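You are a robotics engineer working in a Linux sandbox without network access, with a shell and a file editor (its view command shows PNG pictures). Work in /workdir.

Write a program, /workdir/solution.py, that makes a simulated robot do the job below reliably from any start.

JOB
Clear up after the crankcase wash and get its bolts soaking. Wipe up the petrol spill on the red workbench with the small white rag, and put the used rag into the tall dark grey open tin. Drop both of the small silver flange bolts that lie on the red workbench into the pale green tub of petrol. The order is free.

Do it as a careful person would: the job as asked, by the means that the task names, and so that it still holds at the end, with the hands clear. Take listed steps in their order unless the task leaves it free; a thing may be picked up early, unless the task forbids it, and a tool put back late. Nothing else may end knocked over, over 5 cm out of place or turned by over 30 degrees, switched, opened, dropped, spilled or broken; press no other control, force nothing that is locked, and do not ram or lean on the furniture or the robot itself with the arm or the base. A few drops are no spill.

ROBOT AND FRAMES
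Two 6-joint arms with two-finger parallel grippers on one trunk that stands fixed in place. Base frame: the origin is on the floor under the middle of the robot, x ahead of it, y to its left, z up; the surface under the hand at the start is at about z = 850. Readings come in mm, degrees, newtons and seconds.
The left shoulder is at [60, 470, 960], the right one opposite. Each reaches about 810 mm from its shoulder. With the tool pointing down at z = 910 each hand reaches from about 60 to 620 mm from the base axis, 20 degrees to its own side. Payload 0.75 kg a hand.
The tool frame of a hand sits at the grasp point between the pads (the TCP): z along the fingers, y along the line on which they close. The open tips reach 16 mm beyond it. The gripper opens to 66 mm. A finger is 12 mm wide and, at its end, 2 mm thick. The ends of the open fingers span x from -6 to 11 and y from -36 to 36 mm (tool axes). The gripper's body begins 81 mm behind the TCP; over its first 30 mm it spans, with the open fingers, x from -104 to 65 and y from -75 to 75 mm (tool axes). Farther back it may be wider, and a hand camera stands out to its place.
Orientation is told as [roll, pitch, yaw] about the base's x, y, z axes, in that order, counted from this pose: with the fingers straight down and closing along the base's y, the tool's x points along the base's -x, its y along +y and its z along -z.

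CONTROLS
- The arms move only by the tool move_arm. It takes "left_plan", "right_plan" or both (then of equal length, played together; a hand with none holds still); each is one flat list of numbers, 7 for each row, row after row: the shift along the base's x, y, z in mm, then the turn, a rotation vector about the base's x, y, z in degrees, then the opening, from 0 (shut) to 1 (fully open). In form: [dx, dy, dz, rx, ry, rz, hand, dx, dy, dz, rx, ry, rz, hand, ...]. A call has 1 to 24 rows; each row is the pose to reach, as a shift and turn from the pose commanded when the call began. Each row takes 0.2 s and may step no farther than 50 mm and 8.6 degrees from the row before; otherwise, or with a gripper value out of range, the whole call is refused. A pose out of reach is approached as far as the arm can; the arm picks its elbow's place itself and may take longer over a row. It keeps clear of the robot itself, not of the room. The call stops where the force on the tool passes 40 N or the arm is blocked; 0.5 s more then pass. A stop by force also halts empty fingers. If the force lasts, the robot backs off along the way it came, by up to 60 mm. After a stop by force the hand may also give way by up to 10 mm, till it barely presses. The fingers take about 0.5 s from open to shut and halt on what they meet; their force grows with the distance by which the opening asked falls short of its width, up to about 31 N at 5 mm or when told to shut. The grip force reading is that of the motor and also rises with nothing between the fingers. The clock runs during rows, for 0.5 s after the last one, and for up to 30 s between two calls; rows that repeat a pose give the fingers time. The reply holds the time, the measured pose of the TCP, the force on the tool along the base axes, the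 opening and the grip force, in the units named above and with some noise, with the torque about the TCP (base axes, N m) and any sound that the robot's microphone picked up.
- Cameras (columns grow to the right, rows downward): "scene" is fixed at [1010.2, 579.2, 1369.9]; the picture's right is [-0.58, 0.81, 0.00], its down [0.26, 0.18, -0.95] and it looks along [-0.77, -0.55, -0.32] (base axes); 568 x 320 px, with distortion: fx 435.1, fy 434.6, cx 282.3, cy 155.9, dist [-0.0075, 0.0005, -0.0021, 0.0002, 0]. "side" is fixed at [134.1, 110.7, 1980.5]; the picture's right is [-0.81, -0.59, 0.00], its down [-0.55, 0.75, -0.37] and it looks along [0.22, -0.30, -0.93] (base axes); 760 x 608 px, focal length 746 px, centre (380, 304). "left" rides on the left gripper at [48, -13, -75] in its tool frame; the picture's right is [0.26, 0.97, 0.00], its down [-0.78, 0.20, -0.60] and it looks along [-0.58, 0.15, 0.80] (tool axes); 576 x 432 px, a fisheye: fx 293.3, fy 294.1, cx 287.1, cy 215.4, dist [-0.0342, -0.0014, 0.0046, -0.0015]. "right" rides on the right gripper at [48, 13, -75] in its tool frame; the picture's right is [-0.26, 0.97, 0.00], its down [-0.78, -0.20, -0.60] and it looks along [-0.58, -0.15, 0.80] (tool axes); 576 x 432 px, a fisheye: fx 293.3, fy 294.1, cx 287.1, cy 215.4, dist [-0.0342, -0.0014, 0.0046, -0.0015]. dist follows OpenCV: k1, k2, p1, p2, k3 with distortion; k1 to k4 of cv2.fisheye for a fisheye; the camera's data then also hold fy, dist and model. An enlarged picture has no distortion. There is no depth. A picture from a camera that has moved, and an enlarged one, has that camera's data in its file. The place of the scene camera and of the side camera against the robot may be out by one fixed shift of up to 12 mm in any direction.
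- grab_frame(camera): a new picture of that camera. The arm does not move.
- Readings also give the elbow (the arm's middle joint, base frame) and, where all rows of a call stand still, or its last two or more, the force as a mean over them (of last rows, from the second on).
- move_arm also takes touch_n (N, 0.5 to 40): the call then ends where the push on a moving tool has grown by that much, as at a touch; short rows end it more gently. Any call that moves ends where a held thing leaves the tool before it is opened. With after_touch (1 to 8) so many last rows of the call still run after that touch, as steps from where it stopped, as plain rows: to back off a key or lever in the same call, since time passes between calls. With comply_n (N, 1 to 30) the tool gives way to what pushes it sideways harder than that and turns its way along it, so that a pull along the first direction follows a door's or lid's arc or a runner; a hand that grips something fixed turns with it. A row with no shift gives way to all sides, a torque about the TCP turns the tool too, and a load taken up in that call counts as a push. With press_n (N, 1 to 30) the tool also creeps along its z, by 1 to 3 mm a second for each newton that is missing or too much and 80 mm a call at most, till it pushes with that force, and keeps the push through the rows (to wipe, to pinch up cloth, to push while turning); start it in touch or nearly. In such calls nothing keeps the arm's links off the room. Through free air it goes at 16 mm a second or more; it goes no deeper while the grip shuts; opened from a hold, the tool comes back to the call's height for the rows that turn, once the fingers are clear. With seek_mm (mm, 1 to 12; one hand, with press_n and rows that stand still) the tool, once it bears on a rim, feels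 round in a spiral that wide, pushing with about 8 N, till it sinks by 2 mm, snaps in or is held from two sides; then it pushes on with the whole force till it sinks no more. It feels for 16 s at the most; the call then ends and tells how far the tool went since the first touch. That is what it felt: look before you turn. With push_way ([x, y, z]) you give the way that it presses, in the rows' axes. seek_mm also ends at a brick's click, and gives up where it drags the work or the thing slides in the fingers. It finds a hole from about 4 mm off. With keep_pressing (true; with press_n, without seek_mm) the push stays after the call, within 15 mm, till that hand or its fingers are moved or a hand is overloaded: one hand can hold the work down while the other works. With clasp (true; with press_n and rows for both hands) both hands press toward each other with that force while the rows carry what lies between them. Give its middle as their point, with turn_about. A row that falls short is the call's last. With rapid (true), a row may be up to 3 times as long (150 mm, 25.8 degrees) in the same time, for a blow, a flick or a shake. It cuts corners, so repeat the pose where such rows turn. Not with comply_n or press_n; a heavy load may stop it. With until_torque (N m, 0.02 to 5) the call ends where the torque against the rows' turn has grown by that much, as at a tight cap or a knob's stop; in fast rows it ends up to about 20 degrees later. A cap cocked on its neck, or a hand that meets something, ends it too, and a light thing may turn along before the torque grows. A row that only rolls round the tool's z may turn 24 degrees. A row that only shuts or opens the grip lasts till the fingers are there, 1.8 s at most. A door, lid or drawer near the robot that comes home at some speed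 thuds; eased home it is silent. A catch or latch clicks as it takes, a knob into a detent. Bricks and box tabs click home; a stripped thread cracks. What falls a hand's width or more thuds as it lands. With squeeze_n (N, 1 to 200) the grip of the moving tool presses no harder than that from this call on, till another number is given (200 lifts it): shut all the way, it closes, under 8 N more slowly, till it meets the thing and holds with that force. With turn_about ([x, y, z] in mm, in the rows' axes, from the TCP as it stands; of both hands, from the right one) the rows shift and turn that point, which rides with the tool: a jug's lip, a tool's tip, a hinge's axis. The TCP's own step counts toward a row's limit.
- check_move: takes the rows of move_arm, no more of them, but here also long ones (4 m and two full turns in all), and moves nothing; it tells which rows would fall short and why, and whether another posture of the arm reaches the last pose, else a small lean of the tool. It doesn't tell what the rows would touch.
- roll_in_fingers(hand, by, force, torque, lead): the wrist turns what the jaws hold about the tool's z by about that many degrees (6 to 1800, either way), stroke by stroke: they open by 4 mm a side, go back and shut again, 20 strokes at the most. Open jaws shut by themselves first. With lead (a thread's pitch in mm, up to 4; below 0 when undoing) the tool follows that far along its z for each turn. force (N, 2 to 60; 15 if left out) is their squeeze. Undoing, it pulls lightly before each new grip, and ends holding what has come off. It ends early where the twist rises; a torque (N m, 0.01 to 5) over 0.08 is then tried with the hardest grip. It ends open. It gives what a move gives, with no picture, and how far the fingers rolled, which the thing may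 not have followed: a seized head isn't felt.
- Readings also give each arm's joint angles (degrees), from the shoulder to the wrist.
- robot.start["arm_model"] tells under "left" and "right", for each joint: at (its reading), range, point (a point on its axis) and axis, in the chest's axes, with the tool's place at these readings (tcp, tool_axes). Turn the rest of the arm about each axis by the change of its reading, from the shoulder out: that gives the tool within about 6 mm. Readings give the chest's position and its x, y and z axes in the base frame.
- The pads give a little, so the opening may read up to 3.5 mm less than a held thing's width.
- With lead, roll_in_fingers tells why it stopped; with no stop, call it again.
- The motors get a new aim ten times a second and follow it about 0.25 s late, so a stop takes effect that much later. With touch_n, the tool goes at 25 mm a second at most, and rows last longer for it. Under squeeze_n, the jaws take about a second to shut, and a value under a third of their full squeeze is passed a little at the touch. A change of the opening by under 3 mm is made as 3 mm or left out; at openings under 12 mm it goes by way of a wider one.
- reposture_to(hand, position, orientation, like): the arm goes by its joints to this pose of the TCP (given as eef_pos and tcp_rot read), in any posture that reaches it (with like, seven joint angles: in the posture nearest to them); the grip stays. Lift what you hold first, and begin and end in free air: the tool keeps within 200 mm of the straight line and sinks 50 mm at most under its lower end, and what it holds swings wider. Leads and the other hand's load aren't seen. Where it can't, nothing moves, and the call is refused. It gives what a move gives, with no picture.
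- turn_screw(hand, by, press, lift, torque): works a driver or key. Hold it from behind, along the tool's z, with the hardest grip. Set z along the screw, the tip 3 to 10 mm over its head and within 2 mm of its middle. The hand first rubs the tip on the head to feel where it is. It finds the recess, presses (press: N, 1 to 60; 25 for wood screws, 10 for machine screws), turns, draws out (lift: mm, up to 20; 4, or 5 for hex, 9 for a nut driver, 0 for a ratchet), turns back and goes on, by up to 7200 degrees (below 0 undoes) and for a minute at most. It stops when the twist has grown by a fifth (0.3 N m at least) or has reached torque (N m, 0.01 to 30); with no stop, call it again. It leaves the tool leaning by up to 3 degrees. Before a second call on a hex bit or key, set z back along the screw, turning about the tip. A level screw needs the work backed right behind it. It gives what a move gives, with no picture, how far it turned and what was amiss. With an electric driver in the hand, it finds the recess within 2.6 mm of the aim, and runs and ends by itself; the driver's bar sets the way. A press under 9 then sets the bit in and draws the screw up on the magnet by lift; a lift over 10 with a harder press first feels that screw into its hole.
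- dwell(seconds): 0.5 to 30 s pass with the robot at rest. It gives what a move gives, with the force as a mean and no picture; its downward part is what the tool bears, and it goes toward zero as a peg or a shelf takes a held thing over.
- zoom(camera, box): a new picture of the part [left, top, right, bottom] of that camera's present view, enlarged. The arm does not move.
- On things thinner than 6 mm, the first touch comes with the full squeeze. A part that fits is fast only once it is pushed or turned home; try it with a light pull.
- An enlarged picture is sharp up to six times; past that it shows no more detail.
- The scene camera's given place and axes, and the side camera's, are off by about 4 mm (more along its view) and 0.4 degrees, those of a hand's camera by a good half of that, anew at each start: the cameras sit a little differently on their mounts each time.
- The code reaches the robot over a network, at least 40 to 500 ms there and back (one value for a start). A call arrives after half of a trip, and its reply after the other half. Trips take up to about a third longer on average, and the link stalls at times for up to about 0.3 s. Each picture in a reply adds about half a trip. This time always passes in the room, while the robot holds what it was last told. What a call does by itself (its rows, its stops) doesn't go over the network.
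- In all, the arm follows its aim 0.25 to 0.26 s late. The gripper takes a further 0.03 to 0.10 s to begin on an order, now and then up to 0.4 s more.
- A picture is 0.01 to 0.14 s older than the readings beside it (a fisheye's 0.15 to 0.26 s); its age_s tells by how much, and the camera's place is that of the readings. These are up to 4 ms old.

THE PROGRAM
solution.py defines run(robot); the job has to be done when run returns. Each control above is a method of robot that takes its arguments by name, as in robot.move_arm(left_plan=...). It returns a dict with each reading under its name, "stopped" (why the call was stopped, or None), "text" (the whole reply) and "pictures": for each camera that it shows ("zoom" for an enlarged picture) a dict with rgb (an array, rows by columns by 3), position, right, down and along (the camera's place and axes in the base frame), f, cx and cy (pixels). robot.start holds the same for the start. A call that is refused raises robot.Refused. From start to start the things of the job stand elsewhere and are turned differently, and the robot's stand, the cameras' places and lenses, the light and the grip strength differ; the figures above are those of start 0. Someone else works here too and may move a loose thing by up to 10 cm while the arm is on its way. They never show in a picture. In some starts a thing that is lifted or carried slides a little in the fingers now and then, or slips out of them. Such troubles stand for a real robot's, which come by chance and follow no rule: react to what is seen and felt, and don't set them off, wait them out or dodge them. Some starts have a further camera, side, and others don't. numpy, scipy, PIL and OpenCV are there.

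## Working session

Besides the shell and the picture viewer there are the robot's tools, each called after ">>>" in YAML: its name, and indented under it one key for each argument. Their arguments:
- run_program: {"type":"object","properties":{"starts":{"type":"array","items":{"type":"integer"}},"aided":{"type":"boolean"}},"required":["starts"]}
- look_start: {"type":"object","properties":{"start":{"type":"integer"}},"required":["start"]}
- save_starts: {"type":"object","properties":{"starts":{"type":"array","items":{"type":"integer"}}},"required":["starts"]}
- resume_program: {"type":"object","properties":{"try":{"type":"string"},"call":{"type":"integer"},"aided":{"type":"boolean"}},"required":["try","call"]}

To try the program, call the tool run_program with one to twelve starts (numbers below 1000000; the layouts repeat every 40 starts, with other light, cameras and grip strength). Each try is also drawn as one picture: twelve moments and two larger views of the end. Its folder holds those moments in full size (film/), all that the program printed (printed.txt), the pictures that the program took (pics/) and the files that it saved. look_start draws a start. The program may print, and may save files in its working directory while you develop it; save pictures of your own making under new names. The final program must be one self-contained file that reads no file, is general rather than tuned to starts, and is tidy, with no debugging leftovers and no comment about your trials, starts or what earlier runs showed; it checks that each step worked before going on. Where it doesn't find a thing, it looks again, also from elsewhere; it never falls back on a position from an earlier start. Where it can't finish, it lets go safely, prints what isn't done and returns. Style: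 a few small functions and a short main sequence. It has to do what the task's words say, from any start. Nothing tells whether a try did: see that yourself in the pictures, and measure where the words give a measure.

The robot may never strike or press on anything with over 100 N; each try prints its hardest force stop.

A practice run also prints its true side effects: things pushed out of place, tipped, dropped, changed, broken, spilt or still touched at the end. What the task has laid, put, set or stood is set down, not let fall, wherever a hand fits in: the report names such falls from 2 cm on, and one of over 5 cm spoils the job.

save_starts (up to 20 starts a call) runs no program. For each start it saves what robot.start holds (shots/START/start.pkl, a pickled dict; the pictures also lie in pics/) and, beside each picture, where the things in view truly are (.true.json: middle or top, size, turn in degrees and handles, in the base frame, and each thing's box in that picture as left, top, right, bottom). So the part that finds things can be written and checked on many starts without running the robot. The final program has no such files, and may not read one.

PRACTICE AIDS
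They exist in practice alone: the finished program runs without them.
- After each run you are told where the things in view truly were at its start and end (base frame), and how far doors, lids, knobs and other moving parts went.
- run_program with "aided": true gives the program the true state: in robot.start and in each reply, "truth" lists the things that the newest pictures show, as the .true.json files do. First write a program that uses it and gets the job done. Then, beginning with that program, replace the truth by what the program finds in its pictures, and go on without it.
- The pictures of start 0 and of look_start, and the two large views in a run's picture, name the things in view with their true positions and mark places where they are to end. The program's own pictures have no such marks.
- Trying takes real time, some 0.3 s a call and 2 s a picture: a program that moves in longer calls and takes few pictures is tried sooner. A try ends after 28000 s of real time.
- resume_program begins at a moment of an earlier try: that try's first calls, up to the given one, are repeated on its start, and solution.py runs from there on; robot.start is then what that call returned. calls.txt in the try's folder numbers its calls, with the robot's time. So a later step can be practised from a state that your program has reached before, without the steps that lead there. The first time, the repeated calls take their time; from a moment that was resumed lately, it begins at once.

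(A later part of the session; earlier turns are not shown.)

```bash
cd /workdir; cat src/a_vision.py src/b_find.py
```

```text
"""Wipe up the petrol spill, put the rag into the tin and drop both bolts into the tub.

The arms' readings are some degrees off, so every hand-camera picture is matched to a map of the
bench's mottled top. That gives the true pose of the hand, and all moves are aimed with it.
Lengths are in mm, angles in degrees, places in the base frame.
"""
import contextlib
import itertools

import cv2
import numpy as np
from scipy import ndimage
from scipy.optimize import least_squares
from scipy.spatial.transform import Rotation as Rot

BENCH_Z = 850.0
MAP_LOW, MAP_HIGH = np.array([140.0, -640.0]), np.array([800.0, 660.0])  # mapped part of the bench
TIP = 16.0  # the fingertips reach this far beyond the TCP
FULL_OPENING = 66.0
FINGER_HULLS = [  # one finger in tool axes, y counted from its pad
    [(7, -1, 17), (-5, -1, 17), (7, 4, 17), (-5, 4, 17), (17, 0, -45), (19, 30, -36), (-26, 1, -70), (-26, 30, -70)],
    [(20, 8, -30), (20, 34, -32), (14, 46, -50), (22, 8, -50), (10, 46, -75), (-26, 1, -70), (-26, 44, -75)]]


class Upset(Exception):
    """Something is not as expected, so the bench has to be looked over anew."""


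# ---------------------------------------------------------------- pictures and the map

def distance(a, b):
    """Between places, as seen from above."""
    return np.linalg.norm(np.asarray(a)[..., :2] - np.asarray(b)[..., :2], axis=-1)


def blur(image, sigma):
    return cv2.GaussianBlur(np.asarray(image, np.float32), (0, 0), sigma)


def disc(radius):
    size = 2 * int(round(radius)) + 1
    return cv2.getStructuringElement(cv2.MORPH_ELLIPSE, (size, size))


def grow(mask, radius):
    """The mask widened by the radius, or narrowed if that is negative."""
    return (cv2.dilate if radius > 0 else cv2.erode)(mask.astype(np.uint8), disc(abs(radius))) > 0


def masked_blur(image, mask, sigma):
    weight = mask[..., None] if image.ndim == 3 else mask
    total = blur(mask, sigma) + 1e-4
    return blur(image * weight, sigma) / (total[..., None] if image.ndim == 3 else total)


def map_grid(step, z=BENCH_Z, near=None, reach=0):
    """A level grid of points over the whole map, or within some reach of a place."""
    low, high = (MAP_LOW, MAP_HIGH) if near is None else (near[:2] - reach, near[:2] + reach)
    x, y = np.meshgrid(*(np.arange(a, b, step, dtype=np.float32) for a, b in zip(low, high)), indexing="ij")
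    return np.stack([x, y, np.full_like(x, z)], -1)


def balanced(rgb, clear):
    """The colours scaled so that the bench's grey is about (1, 1, 1), whatever the light."""
    r, g, b = blur(rgb, 2)[clear].T + 2
    red = (r > 1.25 * g) & (r < 2.6 * g) & (abs(b - g) < 0.17 * g) & (g > 25)
    if red.sum() < 500:
        return (rgb + np.float32(2)) / 80
    level, blue = np.median(g[red]), np.median(b[red] / g[red])
    return (rgb + np.float32(2)) / np.float32([level / blue, level, level * blue])


class View:
    """A fisheye picture from a hand, with the camera's pose as read and as corrected."""

    def __init__(self, picture, in_the_way):
        self.focal = np.array([picture["f"], picture["fy"]])
        self.centre = np.array([picture["cx"], picture["cy"]])
        self.dist = [float(k) for k in picture["dist"]]
        self.read_pos = np.array(picture["position"], float)
        self.read_rot = Rot.from_matrix(np.array([picture[k] for k in ("right", "down", "along")]).T)
        self.fitted = False  # to the map
        self.correct(np.zeros(6))
        hidden = np.zeros(picture["rgb"].shape[:2], np.uint8)
        for corners in in_the_way:
            edges = np.vstack([np.linspace(a, b, 6) for a, b in itertools.combinations(corners, 2)])
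            cv2.fillConvexPoly(hidden, cv2.convexHull(self.project(edges).astype(np.int32)), 1)
        rows, cols = np.indices(hidden.shape)
        self.clear = ~grow(hidden, 6) & (np.hypot(cols - self.centre[0], rows - self.centre[1]) < 0.98 * self.focal[0])
        self.rgb = balanced(picture["rgb"], self.clear)

    def correct(self, error):
        """Set the pose: the reading shifted by error[:3] and turned by error[3:]."""
        self.error = np.array(error, float)
        self.pos = self.read_pos + error[:3]
        self.axes = (Rot.from_rotvec(error[3:], degrees=True) * self.read_rot).as_matrix()

    def _stretch(self, angle):
        a2, k = angle * angle, self.dist
        return 1 + a2 * (k[0] + a2 * (k[1] + a2 * (k[2] + a2 * k[3])))

    def project(self, points):
        q = (points - self.pos.astype(points.dtype)) @ self.axes.astype(points.dtype)
        radius = np.hypot(q[..., 0], q[..., 1]) + 1e-6
        angle = np.minimum(np.arctan2(radius, q[..., 2]), 1.5)
        return q[..., :2] * (angle * self._stretch(angle) / radius)[..., None] * self.focal + self.centre

    def rays(self, pixels):
        """Unit rays in the camera's own axes."""
        flat = (np.asarray(pixels, float) - self.centre) / self.focal
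        angle = radius = np.linalg.norm(flat, axis=-1, keepdims=True) + 1e-9
        for _ in range(5):
            angle = radius / self._stretch(angle)
        return np.concatenate([flat / radius * np.sin(angle), np.cos(angle)], -1)

    def land(self, rays, z=BENCH_Z):
        """Where the rays meet the height z."""
        way = rays @ self.axes.T
        return self.pos + way * (z - self.pos[2]) / np.minimum(way[..., 2:], -0.02)

    def shows(self, mask, points):
        """Whether each point of a grid falls on the picture's mask."""
        return cv2.remap(mask.astype(np.uint8), self.project(points).astype(np.float32), None, cv2.INTER_NEAREST) > 0

    def from_above(self, grid, slant=2.2):
        """The picture laid onto a level grid of points, and the mask of the points that it shows."""
        pixels = self.project(grid).astype(np.float32)
        height = self.pos[2] - grid[0, 0, 2]
        steep = np.hypot(grid[..., 0] - self.pos[0], grid[..., 1] - self.pos[1]) < slant * height
        seen = cv2.remap(self.clear.astype(np.uint8), pixels, None, cv2.INTER_NEAREST) > 0
        return cv2.remap(self.rgb, pixels, None, cv2.INTER_LINEAR, borderMode=cv2.BORDER_REPLICATE), seen & steep


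def bench_coloured(rgb, seen):
    """Red to grey, and about as bright as the bench."""
    r, g, b = np.moveaxis(rgb, -1, 0)
    return seen & (r > 0.88 * g) & (r < 2.7 * g) & (abs(b - g) < 0.17 * g) & (g > 0.55) & (g < 1.7)


def texture(view, step):
    """The bench's pattern as the view shows it, free of lighting; zero elsewhere."""
    rgb, seen = view.from_above(map_grid(step))
    bench = grow(bench_coloured(blur(rgb, 1), seen), -2)
    log = np.log(rgb + 0.1)
    bands = np.stack([log[..., 0] - log[..., 1], log[..., 1]], -1)
    detail = masked_blur(bands, bench, 1.2) - masked_blur(bands, bench, 7)
    return np.tanh(detail / np.float32([0.05, 0.06])) * bench[..., None]


def match(first, second, step, reach):
    """Pairs of bench points at which two textures show the same spot, sought within the reach."""
    half, gap, far = 16, 6, int(reach / step)
    padded = np.pad(second, ((far, far), (far, far), (0, 0)))
    filled = [cv2.blur((t[..., 0] != 0).astype(np.float32), (2 * half, 2 * half)) for t in (first, second)]
    usable = (filled[0] > 0.6) & (ndimage.maximum_filter(filled[1], far) > 0.6)
    spots = np.argwhere(usable[half:-half:gap, half:-half:gap]) * gap + half
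    pairs = []
    for i, j in spots[np.random.default_rng(0).permutation(len(spots))[:160]]:
        patch = first[i - half:i + half + 1, j - half:j + half + 1]
        score = cv2.matchTemplate(padded[i - half:i + half + 2 * far + 1, j - half:j + half + 2 * far + 1], patch,
                                  cv2.TM_SQDIFF)
        score = 1 - score / (2 * np.sum(patch ** 2))
        _, best, _, (v, u) = cv2.minMaxLoc(score)
        if best > 0.6 and 0 < u < 2 * far and 0 < v < 2 * far:
            fine = [(a - c) / (2 * (a + c - 2 * best) - 1e-9)
                    for a, _, c in (score[u - 1:u + 2, v], score[u, v - 1:v + 2])]
            pairs.append([(i, j), (i + u - far + fine[0], j + v - far + fine[1])])
    if len(pairs) < 16:
        return None
    pairs = np.array(pairs, float) * step + MAP_LOW
    warp, agree = cv2.findHomography(pairs[:, 0], pairs[:, 1], cv2.RANSAC, 1.2 * step)
    if warp is None or agree.sum() < 16:
        return None
    return np.dstack([pairs, np.full((len(pairs), 2), BENCH_Z)])[agree.ravel() > 0]


def misfit(view, rays, points):
    """How far the view's rays pass from the points, in pixels."""
    way = (points - view.pos) @ view.axes
    return (np.cross(way / np.linalg.norm(way, axis=1, keepdims=True), rays) * view.focal[0]).ravel()


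def solve_poses(views, residuals):
    """Correct the views so that the residuals vanish, staying near the readings."""
    def cost(errors):
        for view, error in zip(views, errors.reshape(-1, 6)):
            view.correct(error)
        found = residuals()
        return np.concatenate([found / (1 + found ** 2) ** 0.25, (errors.reshape(-1, 6) / [8, 8, 4, 4, 4, 4]).ravel()])
    cost(least_squares(cost, np.concatenate([v.error for v in views]), max_nfev=15).x)


def build_map(views):
    """Fit the views to one another. Gives those that fit and their joint textures, by step."""
    for step, reach in ((2.5, 110), (2.5, 30), (1.5, 8)):
        textures, links = [texture(v, step) for v in views], []
        for (a, ta), (b, tb) in itertools.combinations(zip(views, textures), 2):
            pairs = match(ta, tb, step, reach) if distance(a.pos, b.pos) < 500 else None
            if pairs is not None:
                links.append((a, a.rays(a.project(pairs[:60, 0])), b, b.rays(b.project(pairs[:60, 1]))))
        if not links:
            return [], {}
        solve_poses(views, lambda: np.concatenate([misfit(a, ra, b.land(rb)) for a, ra, b, rb in links]))
    views = [v for v in views if any(v in (a, b) for a, _, b, _ in links)]
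    joint = {}
    for step in (2.5, 1.5):
        textures = [texture(v, step) for v in views]
        weights = [(t != 0) * (300 / np.linalg.norm(map_grid(step) - v.pos, axis=-1, keepdims=True)) ** 4
                   for t, v in zip(textures, views)]
        joint[step] = (sum(t * w for t, w in zip(textures, weights)) / (sum(weights) + 1e-9)).astype(np.float32)
    return views, joint


def locate(view, joint):
    """Correct one view against the map; it stays as it was if it doesn't fit."""
    before = view.error
    for step, reach in ((2.5, 70), (1.5, 20), (1.5, 6)):
        pairs = match(texture(view, step), joint[step], step, reach)
        view.fitted = pairs is not None
        if view.fitted:
            rays = view.rays(view.project(pairs[:, 0]))
            solve_poses([view], lambda: misfit(view, rays, pairs[:, 1]))
    if not view.fitted:
        view.correct(before)


# ---------------------------------------------------------------- finding things

class Container:
    """An open cylinder on the bench; colour tells the pixels that may be its inside."""

    def __init__(self, name, radius, height, colour):
        self.name, self.radius, self.top, self.colour = name, radius, BENCH_Z + height, colour
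        self.centre, self.count = None, 0  # its place, and how many things have been put in

    def likeness(self, views, grid):
        """For each point of the grid: how well a light rim round a plain inside is centred there."""
        step = grid[1, 0, 0] - grid[0, 0, 0]
        off_rim = np.hypot(*np.meshgrid(*[np.arange(-50, 51) * step] * 2)) - self.radius
        ring, inside = (np.float32(k / k.sum()) for k in (np.exp(-(off_rim / 2) ** 2), abs(off_rim + 10) < 4))
        sums = np.zeros((4,) + grid.shape[:2], np.float32)
        for view in views:
            rgb, seen = view.from_above(grid, 3.0)
            coloured = self.colour(*np.moveaxis(rgb, -1, 0))
            ridge = cv2.morphologyEx(np.log(rgb[..., :2].min(-1) + 0.2), cv2.MORPH_TOPHAT, disc(3))
            edge = around(grow(grow(coloured & (rgb[..., 1] > 1.1), -2), 2), -1, 0)
            rim = cv2.dilate(np.clip((ridge - 0.05) / 0.1, edge, 1), disc(1)) * grow(seen, -3)
            layers = (rim, ring), (seen, ring), ((coloured & seen) * (1 - rim), inside), (seen, inside)
            sums += [cv2.filter2D(np.float32(layer), -1, kernel) for layer, kernel in layers]
        unseen = 0.04 * (len(views) + 1)  # a place that few views show counts less
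        return sums[0] / (sums[1] + unseen) * sums[2] / (sums[3] + unseen)

    def find(self, views, within=None):
        """Seek it all over the bench, or within some mm of its place; tells whether it was seen."""
        grid = map_grid(1.5, self.top) if within is None else map_grid(1.5, self.top, self.centre, within + 80)
        score = self.likeness(views, grid)
        if within is not None:
            score *= distance(grid, self.centre) < within
        found = score.max() > 0.27
        if found:
            self.centre = grid[np.unravel_index(score.argmax(), score.shape)][:2].astype(float)
        return found

    def hides(self, view, grid):
        """The points of the grid that lie behind it for this view."""
        hidden = np.zeros(grid.shape[:2], bool)
        for z in np.linspace(BENCH_Z, min(self.top + 3, view.pos[2] - 10), 10):
            share = float((z - BENCH_Z) / (view.pos[2] - BENCH_Z))
            offset = grid[..., :2] * (1 - share) + (view.pos[:2] * share - self.centre).astype(np.float32)
            hidden |= np.hypot(offset[..., 0], offset[..., 1]) < self.radius + 4
        return hidden


def dark_grey(r, g, b):
    return (g < 1.1) & (r < 1.25 * g) & (r > 0.8 * g)


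def pale_green_or_amber(r, g, b):
    """Also the white among it, where the light is too strong for the camera."""
    plain = (g > 1.05 * r) & (g < 1.7 * r) & (g > 0.98 * b) & (g > 0.9) | (r > 1.5 * g) & (b < 0.86 * g)
    return plain | grow(grow(plain, -3), 36) & (g > 1.7) & (r < 1.1 * g)


def rag_coloured(rgb, least):
    """White or, once it is wet, beige; and at least so many times as bright as the bench."""
    r, g, b = np.moveaxis(blur(rgb, 0.7), -1, 0)
    return (g > least) & (r > 0.85 * g) & (r < 1.22 * g) & (b > 0.6 * g)


def brighter(channel, seen, width):
    """By how much each point is brighter than the bench around it (log ratio)."""
    level = np.where(seen, np.clip(channel * 70, 1, 255), 70).astype(np.uint8)
    return np.log((level + 4.0) / (cv2.medianBlur(level, width) + 4.0))


def patches(mask, grid, least, most):
    """Each patch of the mask with an area in that range: a window round it, its mask there, its points."""
    step = grid[1, 0, 0] - grid[0, 0, 0]
    _, labels, stats, _ = cv2.connectedComponentsWithStats(mask.astype(np.uint8))
    for label, (left, top, width, height, area) in enumerate(stats[1:], 1):
        if least <= area * step ** 2 <= most:
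            window = np.s_[max(top - 20, 0):top + height + 20, max(left - 20, 0):left + width + 20]
            inside = labels[window] == label
            yield window, inside, grid[window][inside][:, :2].astype(float)


def mask_of(points, grid):
    """The cells of the grid on which the points lie."""
    mask = np.zeros(grid.shape[:2], bool)
    cells = np.rint((np.reshape(points, (-1, 2)) - grid[0, 0, :2]) / (grid[1, 0, 0] - grid[0, 0, 0])).astype(int)
    mask[tuple(cells[((cells >= 0) & (cells < mask.shape)).all(1)].T)] = True
    return mask


def around(mask, inner, outer):
    return grow(mask, outer) & ~grow(mask, inner)


def long_axis(points):
    """Middle, heading, length and width of a patch of points."""
    axes = np.linalg.eigh(np.cov(points.T))[1][:, ::-1]
    low, high = (points @ axes).min(0), (points @ axes).max(0)
    middle = axes @ [(low[0] + high[0]) / 2, (points @ axes)[:, 1].mean()]
    return middle, np.degrees(np.arctan2(axes[1, 0], axes[0, 0])), *(high - low)


class Bench:
    """What is known of the bench: its map, where the things of the job are and where there is room."""
    VOXEL = 10.0

    def __init__(self):
        self.tin, self.tub = Container("tin", 61, 150, dark_grey), Container("tub", 46.5, 85, pale_green_or_amber)
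        self.joint, self.front, self.others, self.clearance = {}, MAP_LOW[0], None, None
        self.bolts, self.rag, self.spill, self.surveys, self.doubted = [], None, None, 0, {}

    @property
    def containers(self):
        return [c for c in (self.tin, self.tub) if c.centre is not None]

    def evidence(self, views, grid, measure, margin=0):
        """The means of some measures over the views from above, without their margins; near views count most."""
        total, weights = 0.0, 1e-9
        for view in views:
            rgb, seen = view.from_above(grid)
            for container in self.containers:
                seen &= ~container.hides(view, grid)
            weight = grow(seen, -margin) * (300 / np.linalg.norm(grid - view.pos.astype(np.float32), axis=-1)) ** 4
            total, weights = total + np.float32(measure(rgb, seen)) * weight, weights + weight
        return total / weights

    def update(self, views):
        """Find everything in the views of a survey."""
        for container in (self.tin, self.tub):
            if not container.find(views):
                container.centre = None
        grid = map_grid(2.0)
        seen, bare, red = self.evidence(views, grid, lambda rgb, seen: [
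            seen, bench_coloured(rgb, seen), bench_coloured(rgb, seen) & (rgb[..., 0] > 1.25 * rgb[..., 1])])
        self.front = grid[np.argmax(red.mean(1) > 0.2), 0, 0]
        self.rag = self.find_rag(views)
        if self.others is None and self.rag is not None:
            rag = mask_of(self.rag, grid)
            self.others = grow(grow((seen > 0.5) & (bare < 0.3) & ~grow(rag, 4), -3), 7) & ~rag
        if self.spill is None:
            self.spill = self.find_spill(views)
        self.bolts = [bolt for bolt in self.find_bolts(views, map_grid(1.0, BENCH_Z + 5))
                      if self.others is None or not self.others[mask_of(bolt[0], grid)].any()]
        self.carve(views)

    def find_bolts(self, views, grid):
        """Middle, heading and score of the short bright streaks on the bare bench, the clearest first."""
        shine, bare = self.evidence(views, grid, lambda rgb, seen: [
            np.clip(brighter(rgb[..., 1], seen, 25), 0, 0.6), bench_coloured(rgb, seen)])
        bare[self.gaps(grid)[0] < 15] = 1  # in a container's shadow, or hidden by it
        found, bolts = [], []
        for limit in (0.12, 0.2, 0.3):
            for window, mask, points in patches(grow(grow(shine > limit, 2), -2), grid, 90, 520):
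                middle, heading, length, width = long_axis(points)
                ring = around(mask, 3, 12)
                contrast = np.percentile(shine[window][mask], 75) - 4 * shine[window][ring].mean()
                if 26 < length < 50 and width < 17 and bare[window][ring].mean() > 0.6 and middle[0] > self.front:
                    found.append((contrast - 0.01 * abs(length - 39), middle, heading))
        for score, middle, heading in sorted(found, key=lambda bolt: -bolt[0]):
            if score > 0.3 and all(distance(middle, other[0]) > 15 for other in bolts):
                bolts.append((middle, heading, score))
        return bolts

    def find_rag(self, views):
        """The points of the patch that is pale in all views and stands out best from what is round it."""
        grid, fresh = map_grid(2.0), self.others is None
        pale, smooth = self.evidence(views, grid, lambda rgb, seen: [
            rag_coloured(rgb, 1.75 if fresh else 1.5),
            cv2.morphologyEx(np.log(blur(rgb[..., 1], 0.7)), cv2.MORPH_GRADIENT, disc(1)) < 0.15], margin=5)
        if fresh:  # it still lies flat, and the other pale things are not known yet
            solid, least = grow((pale > 0.75) & (smooth > 0.75), -2), 3000
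        else:
            solid, least = grow(grow(pale > 0.6, 3), -3) & ~self.others, 700
        found = [(pale[window][mask].mean() - pale[window][around(mask, 4, 9)].mean(), points)
                 for window, mask, points in patches(grow(grow(solid, -5), 5), grid, least, 12000)]
        score, points = max(found, key=lambda patch: patch[0], default=(0, None))
        return points if score > 0.6 else None

    def rag_in_place(self, view):
        """Whether most of what a close view shows of the rag's place is still pale, if shaded by the hand."""
        grid = map_grid(2.0, near=self.rag.mean(0), reach=70)
        pale, seen = self.evidence([view], grid, lambda rgb, seen: [rag_coloured(rgb, 1.25), seen])
        place = mask_of(self.rag, grid)
        return pale[place].sum() >= 0.62 * seen[place].sum()

    def doubt(self, name, place):
        """A close look has missed a thing: an upset, unless a survey has confirmed this place since the last doubt."""
        before, self.doubted[name] = self.doubted.get(name), place
        if before is None or distance(before, place) > 10:
            raise Upset(f"the {name} is no longer where it was")

    def sheen(self, views, grid):
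        """Per point: how much lighter it is than the bench round it, how red, how bare, and if it is seen."""
        width = int(160 / (grid[1, 0, 0] - grid[0, 0, 0])) + 1
        return self.evidence(views, grid, lambda rgb, seen: [
            np.clip(brighter(blur(rgb[..., 1], 0.7), seen, width), -0.1, 0.4), np.log(rgb[..., 0] / rgb[..., 1]),
            bench_coloured(rgb, seen), seen])

    def find_spill(self, views):
        """The points of the light, pinkish patch that stands out best from the bare bench."""
        grid = map_grid(2.0)
        light, red, bare, seen = self.sheen(views, grid)
        found = []
        for window, mask, points in patches(grow(grow(light > 0.14, -4), 4), grid, 2500, 15000):
            ring = around(mask, 2, 8) & (seen[window] > 0.5)
            if ring.any() and bare[window][ring].mean() > 0.9 and points[:, 0].min() > self.front:
                found.append((light[window][mask].mean() - light[window][ring].mean()
                              + 2 * np.median(red[window][mask]), points))
        score, points = max(found, key=lambda patch: patch[0], default=(0, None))
        return points if score > 0.3 else None

    def still_wet(self, views):
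        """The wet points of the spill and of smears round it, and the share of the spill that the views show."""
        grid = map_grid(1.0, near=self.spill.mean(0), reach=130)
        light, _, _, seen = self.sheen(views, grid)
        spill, wet = mask_of(self.spill, grid), np.empty((0, 2))
        for window, mask, points in patches(grow(grow((light > 0.2) & grow(spill, 45), -3), 3), grid, 0, np.inf):
            if spill[window][mask].any() or seen[window][grow(mask, 3)].min() > 0.5:  # else it is the rag's own edge
                wet = np.vstack([wet, points])
        return wet, (seen[grow(spill, 12)] > 0.5).mean()

    def carve(self, views):
        """Work out the distance to the other things: what no view sees the bench through may be solid."""
        masks = [grow(bench_coloured(blur(view.rgb, 1.5), view.clear), -4) for view in views]
        grid = map_grid(self.VOXEL)
        solid = [(grid[..., 0] > self.front + 20) & np.any([view.shows(view.clear, grid) for view in views], 0)]
        for container in self.containers:
            solid[0] &= distance(grid, container.centre) > container.radius + 25
        for z in np.arange(BENCH_Z, BENCH_Z + 500, self.VOXEL):
            through = [view.shows(mask, map_grid(self.VOXEL, z)) for view, mask in zip(views, masks)]
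            solid.append(solid[-1] & ~np.any(through, 0) & (z < BENCH_Z + 290))
        self.clearance = ndimage.distance_transform_edt(~np.dstack(solid[1:])) * self.VOXEL

    def gaps(self, points):
        """From each point to the nearest container's wall, and to the nearest other thing."""
        walls = others = np.full(points.shape[:-1], 500.0)
        for c in self.containers:
            walls = np.minimum(walls, np.hypot(distance(points, c.centre) - c.radius, (points[..., 2] - c.top).clip(0)))
        if self.clearance is not None:
            cells = (points - [*MAP_LOW, BENCH_Z]) / self.VOXEL
            others = ndimage.map_coordinates(self.clearance, np.moveaxis(cells, -1, 0), order=1, mode="nearest")
        return walls, others
```

```bash
cd /workdir; for s in 310025 421016 532028 643027 754037 865011 976022 187003 298039 309008 411030 522014; do ls -d runs/*_start$s shots/$s 2>/dev/null; done; cmp solution.py solution_030.py
```

```text
(no output)
```

>>> run_program:
  starts: [310025,421016,532028,643027,754037,865011,976022,187003,298039,309008,411030,522014]

```text
start 310025: the program ran to its end; ended at 326 s after 186 calls; force stops 0; side effects: none; picture: runs/030_start310025/film.png
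truly, at the start (base frame, mm): white rag middle [640.0, -119.0, 850.0], its own corners [[701.0, -162.0, 851.0], [677.0, -82.0, 850.0], [598.0, -85.0, 850.0], [580.0, -140.0, 850.0]], 100% lying open; waste petrol tin middle [452.0, -301.0, 925.0], turned 24.0 degrees; short flange bolt middle [350.0, -163.0, 857.0], turned 38.0 degrees; pale green tub middle [433.0, 58.0, 893.0], turned -44.0 degrees; medium flange bolt middle [295.0, -183.0, 856.0], turned -39.0 degrees; lid middle [570.0, 470.0, 1065.0], turned 90.0 degrees; motor oil bottle middle [570.0, 470.0, 961.0], turned 90.0 degrees; air valve middle [512.0, -501.0, 976.0], turned to 0.0 degrees (shut 0.0, open 90.0); measuring jug middle [580.0, 310.0, 922.0], turned -70.0 degrees
truly, at the end (base frame, mm): white rag middle [437.0, -305.0, 860.0], its own corners [[451.0, -304.0, 854.0], [465.0, -280.0, 854.0], [406.0, -297.0, 856.0], [399.0, -322.0, 863.0]], 43% lying open; waste petrol tin middle [452.0, -301.0, 925.0], turned 24.0 degrees; short flange bolt middle [410.0, 71.0, 860.0], turned -127.0 degrees; pale green tub middle [433.0, 59.0, 893.0], turned -44.0 degrees; medium flange bolt middle [443.0, 73.0, 857.0], turned -82.0 degrees; lid middle [570.0, 470.0, 1065.0], turned 90.0 degrees; air valve middle [512.0, -501.0, 976.0], turned to 0.0 degrees (shut 0.0, open 90.0); motor oil bottle middle [570.0, 470.0, 961.0], turned 90.0 degrees; measuring jug middle [580.0, 310.0, 922.0], turned -70.0 degrees; degreaser spray trigger middle [570.0, 124.0, 1075.0], turned to -0.0 degrees (shut 0.0, open 20.0)
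truly, parts that move: air valve turns from 0 (shut) to 90 (open) degrees: 0 at the start, 0 to 0 on the way, 0 at the end; degreaser spray trigger turns from 0 (shut) to 20 (open) degrees: -0 at the start, -0 to -0 on the way, -0 at the end
All done.

start 421016: the program ran to its end; ended at 342 s after 190 calls; force stops 0; side effects: none; picture: runs/030_start421016/film.png
truly, at the start (base frame, mm): white rag middle [640.0, -169.0, 850.0], its own corners [[701.0, -213.0, 851.0], [677.0, -132.0, 850.0], [598.0, -135.0, 850.0], [579.0, -191.0, 850.0]], 100% lying open; waste petrol tin middle [437.0, -442.0, 925.0], turned 110.0 degrees; short flange bolt middle [342.0, 24.0, 857.0], turned -29.0 degrees; pale green tub middle [450.0, 50.0, 893.0], turned 151.0 degrees; medium flange bolt middle [288.0, -67.0, 856.0], turned -161.0 degrees; lid middle [570.0, 420.0, 1065.0], turned 90.0 degrees; motor oil bottle middle [570.0, 420.0, 961.0], turned 90.0 degrees; degreaser spray trigger middle [570.0, 73.0, 1075.0], turned to -0.0 degrees (shut 0.0, open 20.0); measuring jug middle [580.0, 260.0, 922.0], turned -70.0 degrees
truly, at the end (base frame, mm): white rag middle [418.0, -433.0, 862.0], its own corners [[420.0, -462.0, 855.0], [454.0, -443.0, 855.0], [399.0, -402.0, 854.0], [382.0, -430.0, 872.0]], 40% lying open; waste petrol tin middle [437.0, -442.0, 925.0], turned 110.0 degrees; short flange bolt middle [443.0, 34.0, 861.0], turned -38.0 degrees; pale green tub middle [450.0, 50.0, 893.0], turned 151.0 degrees; medium flange bolt middle [451.0, 40.0, 860.0], turned -121.0 degrees; air valve middle [512.0, -551.0, 976.0], turned to 0.0 degrees (shut 0.0, open 90.0); lid middle [570.0, 420.0, 1065.0], turned 90.0 degrees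; motor oil bottle middle [570.0, 420.0, 961.0], turned 90.0 degrees; measuring jug middle [580.0, 260.0, 922.0], turned -70.0 degrees
truly, parts that move: degreaser spray trigger turns from 0 (shut) to 20 (open) degrees: -0 at the start, -0 to -0 on the way, -0 at the end; air valve turns from 0 (shut) to 90 (open) degrees: 0 at the start, 0 to 0 on the way, 0 at the end
All done.

start 532028: the program ran to its end; ended at 426 s after 261 calls; force stops 0; side effects: none; picture: runs/030_start532028/film.png
truly, at the start (base frame, mm): white rag middle [690.0, 231.0, 850.0], its own corners [[751.0, 187.0, 851.0], [727.0, 268.0, 850.0], [648.0, 265.0, 850.0], [629.0, 209.0, 850.0]], 100% lying open; waste petrol tin middle [498.0, -97.0, 925.0], turned -111.0 degrees; short flange bolt middle [365.0, 255.0, 857.0], turned -162.0 degrees; pale green tub middle [412.0, 429.0, 893.0], turned -111.0 degrees; medium flange bolt middle [411.0, 126.0, 856.0], turned -142.0 degrees; degreaser spray trigger middle [620.0, 473.0, 1075.0], turned to -0.0 degrees (shut 0.0, open 20.0)
truly, at the end (base frame, mm): white rag middle [497.0, -99.0, 859.0], its own corners [[476.0, -129.0, 854.0], [518.0, -103.0, 854.0], [506.0, -53.0, 854.0], [505.0, -97.0, 854.0]], 47% lying open; waste petrol tin middle [498.0, -97.0, 925.0], turned -111.0 degrees; short flange bolt middle [394.0, 417.0, 857.0], turned 176.0 degrees; pale green tub middle [412.0, 429.0, 893.0], turned -111.0 degrees; medium flange bolt middle [406.0, 436.0, 860.0], turned 171.0 degrees; degreaser spray trigger middle [620.0, 473.0, 1075.0], turned to -0.0 degrees (shut 0.0, open 20.0); degreaser spray middle [620.0, 510.0, 985.0], turned 90.0 degrees; chrome collar middle [610.0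, 370.0, 860.0], turned 90.0 degrees; measuring jug middle [630.0, 660.0, 922.0], turned -70.0 degrees
truly, parts that move: degreaser spray trigger turns from 0 (shut) to 20 (open) degrees: -0 at the start, -0 to -0 on the way, -0 at the end; air valve turns from 0 (shut) to 90 (open) degrees: 0 at the start, 0 to 0 on the way, 0 at the end
Looking again: the tin is out of this arm's reach.
All done.

start 643027: the program ran to its end; ended at 424 s after 249 calls; force stops 0; side effects: none; picture: runs/030_start643027/film.png
truly, at the start (base frame, mm): white rag middle [640.0, -69.0, 850.0], its own corners [[701.0, -112.0, 851.0], [677.0, -32.0, 850.0], [598.0, -35.0, 850.0], [580.0, -90.0, 850.0]], 100% lying open; waste petrol tin middle [445.0, -312.0, 925.0], turned -12.0 degrees; short flange bolt middle [329.0, -11.0, 857.0], turned 65.0 degrees; pale green tub middle [368.0, 188.0, 893.0], turned 134.0 degrees; medium flange bolt middle [315.0, -163.0, 856.0], turned 28.0 degrees; lid middle [570.0, 520.0, 1065.0], turned 90.0 degrees; motor oil bottle middle [570.0, 520.0, 961.0], turned 90.0 degrees; air valve middle [512.0, -451.0, 976.0], turned to 0.0 degrees (shut 0.0, open 90.0); measuring jug middle [580.0, 360.0, 922.0], turned -70.0 degrees; degreaser spray trigger middle [570.0, 174.0, 1075.0], turned to -0.0 degrees (shut 0.0, open 20.0); degreaser spray middle [570.0, 210.0, 985.0], turned 90.0 degrees
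truly, at the end (base frame, mm): white rag middle [438.0, -309.0, 860.0], its own corners [[473.0, -301.0, 854.0], [462.0, -301.0, 869.0], [421.0, -300.0, 854.0], [403.0, -326.0, 854.0]], 34% lying open; waste petrol tin middle [445.0, -312.0, 925.0], turned -12.0 degrees; short flange bolt middle [343.0, 177.0, 858.0], turned 112.0 degrees; pale green tub middle [368.0, 188.0, 893.0], turned 134.0 degrees; medium flange bolt middle [368.0, 212.0, 860.0], turned -179.0 degrees; air valve middle [512.0, -451.0, 976.0], turned to 0.0 degrees (shut 0.0, open 90.0); lid middle [570.0, 520.0, 1065.0], turned 90.0 degrees; motor oil bottle middle [570.0, 520.0, 961.0], turned 90.0 degrees; measuring jug middle [580.0, 360.0, 922.0], turned -70.0 degrees; degreaser spray trigger middle [570.0, 174.0, 1075.0], turned to -0.0 degrees (shut 0.0, open 20.0); degreaser spray middle [570.0, 210.0, 985.0], turned 90.0 degrees
truly, parts that move: air valve turns from 0 (shut) to 90 (open) degrees: 0 at the start, 0 to 0 on the way, 0 at the end; degreaser spray trigger turns from 0 (shut) to 20 (open) degrees: -0 at the start, -0 to -0 on the way, -0 at the end
Looking again: the tub is out of this arm's reach.
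All done.

start 754037: the program ran to its end; ended at 311 s after 185 calls; force stops 0; side effects: none; picture: runs/030_start754037/film.png
truly, at the start (base frame, mm): white rag middle [640.0, 181.0, 850.0], its own corners [[701.0, 137.0, 851.0], [677.0, 218.0, 850.0], [598.0, 215.0, 850.0], [579.0, 159.0, 850.0]], 100% lying open; waste petrol tin middle [395.0, -108.0, 925.0], turned 36.0 degrees; short flange bolt middle [268.0, 189.0, 857.0], turned -95.0 degrees; pale green tub middle [447.0, 384.0, 893.0], turned -19.0 degrees; medium flange bolt middle [300.0, 289.0, 856.0], turned -8.0 degrees; degreaser spray trigger middle [570.0, 423.0, 1075.0], turned to -0.0 degrees (shut 0.0, open 20.0); air valve middle [512.0, -201.0, 976.0], turned to 0.0 degrees (shut 0.0, open 90.0); degreaser spray middle [570.0, 460.0, 985.0], turned 90.0 degrees; chrome collar middle [560.0, 320.0, 860.0], turned 90.0 degrees
truly, at the end (base frame, mm): white rag middle [390.0, -102.0, 859.0], its own corners [[424.0, -157.0, 854.0], [390.0, -103.0, 854.0], [382.0, -55.0, 854.0], [358.0, -97.0, 854.0]], 53% lying open; waste petrol tin middle [395.0, -108.0, 925.0], turned 36.0 degrees; short flange bolt middle [433.0, 374.0, 858.0], turned -109.0 degrees; pale green tub middle [447.0, 384.0, 893.0], turned -19.0 degrees; medium flange bolt middle [461.0, 372.0, 858.0], turned -39.0 degrees; degreaser spray trigger middle [570.0, 423.0, 1075.0], turned to -0.0 degrees (shut 0.0, open 20.0); degreaser spray middle [570.0, 460.0, 985.0], turned 90.0 degrees; measuring jug middle [580.0, 610.0, 922.0], turned -70.0 degrees; air valve middle [512.0, -201.0, 976.0], turned to 0.0 degrees (shut 0.0, open 90.0); chrome collar middle [560.0, 320.0, 860.0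], turned 90.0 degrees
truly, parts that move: degreaser spray trigger turns from 0 (shut) to 20 (open) degrees: -0 at the start, -0 to -0 on the way, -0 at the end; air valve turns from 0 (shut) to 90 (open) degrees: 0 at the start, 0 to 0 on the way, 0 at the end
All done.

start 865011: the program ran to its end; ended at 398 s after 202 calls; force stops 0; side effects: none; picture: runs/030_start865011/film.png
truly, at the start (base frame, mm): white rag middle [640.0, -69.0, 850.0], its own corners [[701.0, -113.0, 851.0], [677.0, -32.0, 850.0], [598.0, -35.0, 850.0], [579.0, -91.0, 850.0]], 100% lying open; waste petrol tin middle [409.0, -308.0, 925.0], turned 145.0 degrees; short flange bolt middle [307.0, -92.0, 857.0], turned -153.0 degrees; pale green tub middle [334.0, 167.0, 893.0], turned 72.0 degrees; medium flange bolt middle [290.0, 56.0, 856.0], turned -68.0 degrees; lid middle [570.0, 520.0, 1065.0], turned 90.0 degrees; motor oil bottle middle [570.0, 520.0, 961.0], turned 90.0 degrees; measuring jug middle [580.0, 360.0, 922.0], turned -70.0 degrees; degreaser spray trigger middle [570.0, 173.0, 1075.0], turned to -0.0 degrees (shut 0.0, open 20.0); degreaser spray middle [570.0, 210.0, 985.0], turned 90.0 degrees
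truly, at the end (base frame, mm): white rag middle [393.0, -317.0, 860.0], its own corners [[382.0, -335.0, 854.0], [409.0, -292.0, 863.0], [355.0, -312.0, 854.0], [379.0, -346.0, 866.0]], 37% lying open; waste petrol tin middle [409.0, -308.0, 925.0], turned 145.0 degrees; short flange bolt middle [331.0, 157.0, 860.0], turned -111.0 degrees; pale green tub middle [334.0, 168.0, 893.0], turned 72.0 degrees; medium flange bolt middle [357.0, 183.0, 858.0], turned -37.0 degrees; air valve middle [512.0, -451.0, 976.0], turned to 0.0 degrees (shut 0.0, open 90.0); lid middle [570.0, 520.0, 1065.0], turned 90.0 degrees; motor oil bottle middle [570.0, 520.0, 961.0], turned 90.0 degrees; measuring jug middle [580.0, 360.0, 922.0], turned -70.0 degrees; degreaser spray trigger middle [570.0, 173.0, 1075.0], turned to -0.0 degrees (shut 0.0, open 20.0); degreaser spray middle [570.0, 210.0, 985.0], turned 90.0 degrees
truly, parts that move: degreaser spray trigger turns from 0 (shut) to 20 (open) degrees: -0 at the start, -0 to -0 on the way, -0 at the end; air valve turns from 0 (shut) to 90 (open) degrees: 0 at the start, 0 to 0 on the way, 0 at the end
All done.

start 976022: the program ran to its end; ended at 1513 s after 908 calls; force stops 1, the hardest at 40 N; side effects: none; picture: runs/030_start976022/film.png
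truly, at the start (base frame, mm): white rag middle [690.0, -169.0, 850.0], its own corners [[751.0, -213.0, 851.0], [727.0, -132.0, 850.0], [648.0, -135.0, 850.0], [629.0, -191.0, 850.0]], 100% lying open; waste petrol tin middle [535.0, -341.0, 925.0], turned -83.0 degrees; short flange bolt middle [339.0, -186.0, 857.0], turned -137.0 degrees; pale green tub middle [391.0, 33.0, 893.0], turned -54.0 degrees; medium flange bolt middle [438.0, -113.0, 856.0], turned -163.0 degrees; lid middle [620.0, 420.0, 1065.0], turned 90.0 degrees; motor oil bottle middle [620.0, 420.0, 961.0], turned 90.0 degrees
truly, at the end (base frame, mm): white rag middle [518.0, -350.0, 859.0], its own corners [[549.0, -351.0, 854.0], [537.0, -317.0, 857.0], [484.0, -338.0, 859.0], [492.0, -379.0, 867.0]], 47% lying open; waste petrol tin middle [535.0, -341.0, 925.0], turned -83.0 degrees; short flange bolt middle [329.0, -174.0, 856.0], turned -140.0 degrees; pale green tub middle [391.0, 33.0, 893.0], turned -54.0 degrees; medium flange bolt middle [438.0, -113.0, 856.0], turned -163.0 degrees; air valve middle [562.0, -551.0, 976.0], turned to 0.0 degrees (shut 0.0, open 90.0); lid middle [620.0, 420.0, 1065.0], turned 90.0 degrees; motor oil bottle middle [620.0, 420.0, 961.0], turned 90.0 degrees
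truly, parts that move: air valve turns from 0 (shut) to 90 (open) degrees: 0 at the start, 0 to 0 on the way, 0 at the end; degreaser spray trigger turns from 0 (shut) to 20 (open) degrees: -0 at the start, -0 to -0 on the way, -0 at the end
Looking again: the fingers missed the bolt.
Looking again: the fingers missed the bolt.
Looking again: the fingers missed the bolt.
Looking again: the fingers missed the bolt.
Looking again: the fingers missed the bolt.
Looking again: the fingers missed the bolt.
Looking again: the fingers missed the bolt.
Looking again: the fingers missed the bolt.
Looking again: the right arm was stopped: stopped in row 1 (right hand): the force on the tool passed its limit at 40 N (the readings are from after the stop); the commanded pose is now the measured one.
Looking again: the fingers missed the bolt.
Looking again: the fingers missed the bolt.
Looking again: the fingers missed the bolt.
Not done: 2 bolt(s) not in the tub.

start 187003: the program ran to its end; ended at 333 s after 180 calls; force stops 0; side effects: none; picture: runs/030_start187003/film.png
truly, at the start (base frame, mm): white rag middle [640.0, 181.0, 850.0], its own corners [[701.0, 137.0, 851.0], [677.0, 218.0, 850.0], [598.0, 215.0, 850.0], [579.0, 159.0, 850.0]], 100% lying open; waste petrol tin middle [414.0, -110.0, 925.0], turned 135.0 degrees; short flange bolt middle [405.0, 274.0, 857.0], turned 121.0 degrees; pale green tub middle [412.0, 372.0, 893.0], turned -125.0 degrees; medium flange bolt middle [376.0, 82.0, 856.0], turned 71.0 degrees; degreaser spray trigger middle [570.0, 423.0, 1075.0], turned to -0.0 degrees (shut 0.0, open 20.0); air valve middle [512.0, -201.0, 976.0], turned to 0.0 degrees (shut 0.0, open 90.0); degreaser spray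 middle [570.0, 460.0, 985.0], turned 90.0 degrees; chrome collar middle [560.0, 320.0, 860.0], turned 90.0 degrees
truly, at the end (base frame, mm): white rag middle [411.0, -104.0, 858.0], its own corners [[401.0, -165.0, 858.0], [443.0, -118.0, 857.0], [414.0, -60.0, 858.0], [393.0, -75.0, 855.0]], 51% lying open; waste petrol tin middle [414.0, -110.0, 925.0], turned 135.0 degrees; short flange bolt middle [403.0, 388.0, 860.0], turned 140.0 degrees; pale green tub middle [413.0, 373.0, 893.0], turned -125.0 degrees; medium flange bolt middle [397.0, 363.0, 858.0], turned 127.0 degrees; degreaser spray trigger middle [570.0, 423.0, 1075.0], turned to -0.0 degrees (shut 0.0, open 20.0); degreaser spray middle [570.0, 460.0, 985.0], turned 90.0 degrees; measuring jug middle [580.0, 610.0, 922.0], turned -70.0 degrees; air valve middle [512.0, -201.0, 976.0], turned to 0.0 degrees (shut 0.0, open 90.0); chrome collar middle [560.0, 320.0, 860.0], turned 90.0 degrees
truly, parts that move: degreaser spray trigger turns from 0 (shut) to 20 (open) degrees: -0 at the start, -0 to -0 on the way, -0 at the end; air valve turns from 0 (shut) to 90 (open) degrees: 0 at the start, 0 to 0 on the way, 0 at the end
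All done.

start 298039: the program ran to its end; ended at 335 s after 200 calls; force stops 0; side effects: none; picture: runs/030_start298039/film.png
truly, at the start (base frame, mm): white rag middle [640.0, -169.0, 850.0], its own corners [[701.0, -212.0, 851.0], [677.0, -132.0, 850.0], [598.0, -135.0, 850.0], [580.0, -190.0, 850.0]], 100% lying open; waste petrol tin middle [480.0, -395.0, 925.0], turned 1.0 degrees; short flange bolt middle [335.0, -176.0, 857.0], turned 22.0 degrees; pale green tub middle [404.0, 19.0, 893.0], turned 137.0 degrees; medium flange bolt middle [295.0, -98.0, 856.0], turned -60.0 degrees; lid middle [570.0, 420.0, 1065.0], turned 90.0 degrees; motor oil bottle middle [570.0, 420.0, 961.0], turned 90.0 degrees; air valve middle [512.0, -551.0, 976.0], turned to 0.0 degrees (shut 0.0, open 90.0); measuring jug middle [580.0, 260.0, 922.0], turned -70.0 degrees
truly, at the end (base frame, mm): white rag middle [463.0, -393.0, 859.0], its own corners [[476.0, -413.0, 854.0], [497.0, -380.0, 854.0], [438.0, -366.0, 863.0], [429.0, -413.0, 862.0]], 48% lying open; waste petrol tin middle [480.0, -395.0, 925.0], turned 1.0 degrees; short flange bolt middle [386.0, 18.0, 858.0], turned -87.0 degrees; pale green tub middle [404.0, 19.0, 893.0], turned 137.0 degrees; medium flange bolt middle [409.0, -2.0, 858.0], turned -133.0 degrees; lid middle [570.0, 420.0, 1065.0], turned 90.0 degrees; air valve middle [512.0, -551.0, 976.0], turned to 0.0 degrees (shut 0.0, open 90.0); motor oil bottle middle [570.0, 420.0, 961.0], turned 90.0 degrees; measuring jug middle [580.0, 260.0, 922.0], turned -70.0 degrees
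truly, parts that move: air valve turns from 0 (shut) to 90 (open) degrees: 0 at the start, 0 to 0 on the way, 0 at the end; degreaser spray trigger turns from 0 (shut) to 20 (open) degrees: -0 at the start, -0 to -0 on the way, -0 at the end
All done.

start 309008: the program ran to its end; ended at 381 s after 234 calls; force stops 0; side effects: none; picture: runs/030_start309008/film.png
truly, at the start (base frame, mm): white rag middle [640.0, 181.0, 850.0], its own corners [[701.0, 137.0, 851.0], [677.0, 218.0, 850.0], [598.0, 215.0, 850.0], [579.0, 159.0, 850.0]], 100% lying open; waste petrol tin middle [422.0, -91.0, 925.0], turned 37.0 degrees; short flange bolt middle [316.0, 388.0, 857.0], turned -10.0 degrees; pale green tub middle [445.0, 286.0, 893.0], turned -119.0 degrees; medium flange bolt middle [270.0, 93.0, 856.0], turned -45.0 degrees; degreaser spray trigger middle [570.0, 423.0, 1075.0], turned to -0.0 degrees (shut 0.0, open 20.0); air valve middle [512.0, -201.0, 976.0], turned to 0.0 degrees (shut 0.0, open 90.0); degreaser spray middle [570.0, 460.0, 985.0], turned 90.0 degrees; chrome collar middle [560.0, 320.0, 860.0], turned 90.0 degrees
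truly, at the end (base frame, mm): white rag middle [423.0, -91.0, 859.0], its own corners [[418.0, -141.0, 855.0], [435.0, -91.0, 854.0], [413.0, -48.0, 854.0], [394.0, -93.0, 856.0]], 49% lying open; waste petrol tin middle [422.0, -90.0, 925.0], turned 37.0 degrees; short flange bolt middle [443.0, 280.0, 860.0], turned -25.0 degrees; pale green tub middle [445.0, 286.0, 893.0], turned -119.0 degrees; medium flange bolt middle [459.0, 287.0, 860.0], turned -12.0 degrees; degreaser spray trigger middle [570.0, 423.0, 1075.0], turned to -0.0 degrees (shut 0.0, open 20.0); degreaser spray middle [570.0, 460.0, 985.0], turned 90.0 degrees; air valve middle [512.0, -201.0, 976.0], turned to 0.0 degrees (shut 0.0, open 90.0); measuring jug middle [580.0, 610.0, 922.0], turned -70.0 degrees; chrome collar middle [560.0, 320.0, 860.0], turned 90.0 degrees
truly, parts that move: degreaser spray trigger turns from 0 (shut) to 20 (open) degrees: -0 at the start, -0 to -0 on the way, -0 at the end; air valve turns from 0 (shut) to 90 (open) degrees: 0 at the start, 0 to 0 on the way, 0 at the end
Looking again: the tin is no longer where it was.
All done.

start 411030: the program ran to its end; ended at 347 s after 189 calls; force stops 0; side effects: none; picture: runs/030_start411030/film.png
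truly, at the start (base frame, mm): white rag middle [690.0, -169.0, 850.0], its own corners [[751.0, -213.0, 851.0], [727.0, -132.0, 850.0], [648.0, -135.0, 850.0], [629.0, -191.0, 850.0]], 100% lying open; waste petrol tin middle [520.0, -334.0, 925.0], turned 4.0 degrees; short flange bolt middle [382.0, -171.0, 857.0], turned 29.0 degrees; pale green tub middle [499.0, -22.0, 893.0], turned -39.0 degrees; medium flange bolt middle [310.0, -86.0, 856.0], turned -67.0 degrees; lid middle [620.0, 420.0, 1065.0], turned 90.0 degrees; motor oil bottle middle [620.0, 420.0, 961.0], turned 90.0 degrees
truly, at the end (base frame, mm): white rag middle [509.0, -331.0, 860.0], its own corners [[529.0, -349.0, 854.0], [518.0, -306.0, 854.0], [491.0, -309.0, 854.0], [475.0, -343.0, 854.0]], 39% lying open; waste petrol tin middle [520.0, -334.0, 925.0], turned 4.0 degrees; short flange bolt middle [500.0, -10.0, 857.0], turned -140.0 degrees; pale green tub middle [499.0, -22.0, 893.0], turned -39.0 degrees; medium flange bolt middle [502.0, -12.0, 865.0], turned 160.0 degrees; lid middle [620.0, 420.0, 1065.0], turned 90.0 degrees; air valve middle [562.0, -551.0, 976.0], turned to 0.0 degrees (shut 0.0, open 90.0); motor oil bottle middle [620.0, 420.0, 961.0], turned 90.0 degrees
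truly, parts that move: air valve turns from 0 (shut) to 90 (open) degrees: 0 at the start, 0 to 0 on the way, 0 at the end; degreaser spray trigger turns from 0 (shut) to 20 (open) degrees: -0 at the start, -0 to -0 on the way, -0 at the end
All done.

start 522014: the program ran to its end; ended at 324 s after 180 calls; force stops 0; side effects: none; picture: runs/030_start522014/film.png
truly, at the start (base frame, mm): white rag middle [640.0, 181.0, 850.0], its own corners [[701.0, 137.0, 851.0], [677.0, 218.0, 850.0], [598.0, 215.0, 850.0], [579.0, 159.0, 850.0]], 100% lying open; waste petrol tin middle [463.0, -5.0, 925.0], turned 100.0 degrees; short flange bolt middle [482.0, 231.0, 857.0], turned -54.0 degrees; pale green tub middle [369.0, 328.0, 893.0], turned -51.0 degrees; medium flange bolt middle [263.0, 169.0, 856.0], turned 29.0 degrees; degreaser spray trigger middle [570.0, 423.0, 1075.0], turned to -0.0 degrees (shut 0.0, open 20.0); air valve middle [512.0, -201.0, 976.0], turned to 0.0 degrees (shut 0.0, open 90.0); chrome collar middle [560.0, 320.0, 860.0], turned 90.0 degrees
truly, at the end (base frame, mm): white rag middle [465.0, -4.0, 859.0], its own corners [[492.0, -55.0, 854.0], [475.0, -8.0, 854.0], [450.0, 36.0, 860.0], [439.0, 10.0, 854.0]], 40% lying open; waste petrol tin middle [463.0, -5.0, 925.0], turned 100.0 degrees; short flange bolt middle [368.0, 333.0, 860.0], turned -18.0 degrees; pale green tub middle [369.0, 328.0, 893.0], turned -51.0 degrees; medium flange bolt middle [375.0, 317.0, 862.0], turned -105.0 degrees; degreaser spray trigger middle [570.0, 423.0, 1075.0], turned to -0.0 degrees (shut 0.0, open 20.0); degreaser spray middle [570.0, 460.0, 985.0], turned 90.0 degrees; air valve middle [512.0,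 -201.0, 976.0], turned to 0.0 degrees (shut 0.0, open 90.0); measuring jug middle [580.0, 610.0, 922.0], turned -70.0 degrees; chrome collar middle [560.0, 320.0, 860.0], turned 90.0 degrees
truly, parts that move: degreaser spray trigger turns from 0 (shut) to 20 (open) degrees: -0 at the start, -0 to -0 on the way, -0 at the end; air valve turns from 0 (shut) to 90 (open) degrees: 0 at the start, 0 to 0 on the way, 0 at the end
All done.
```

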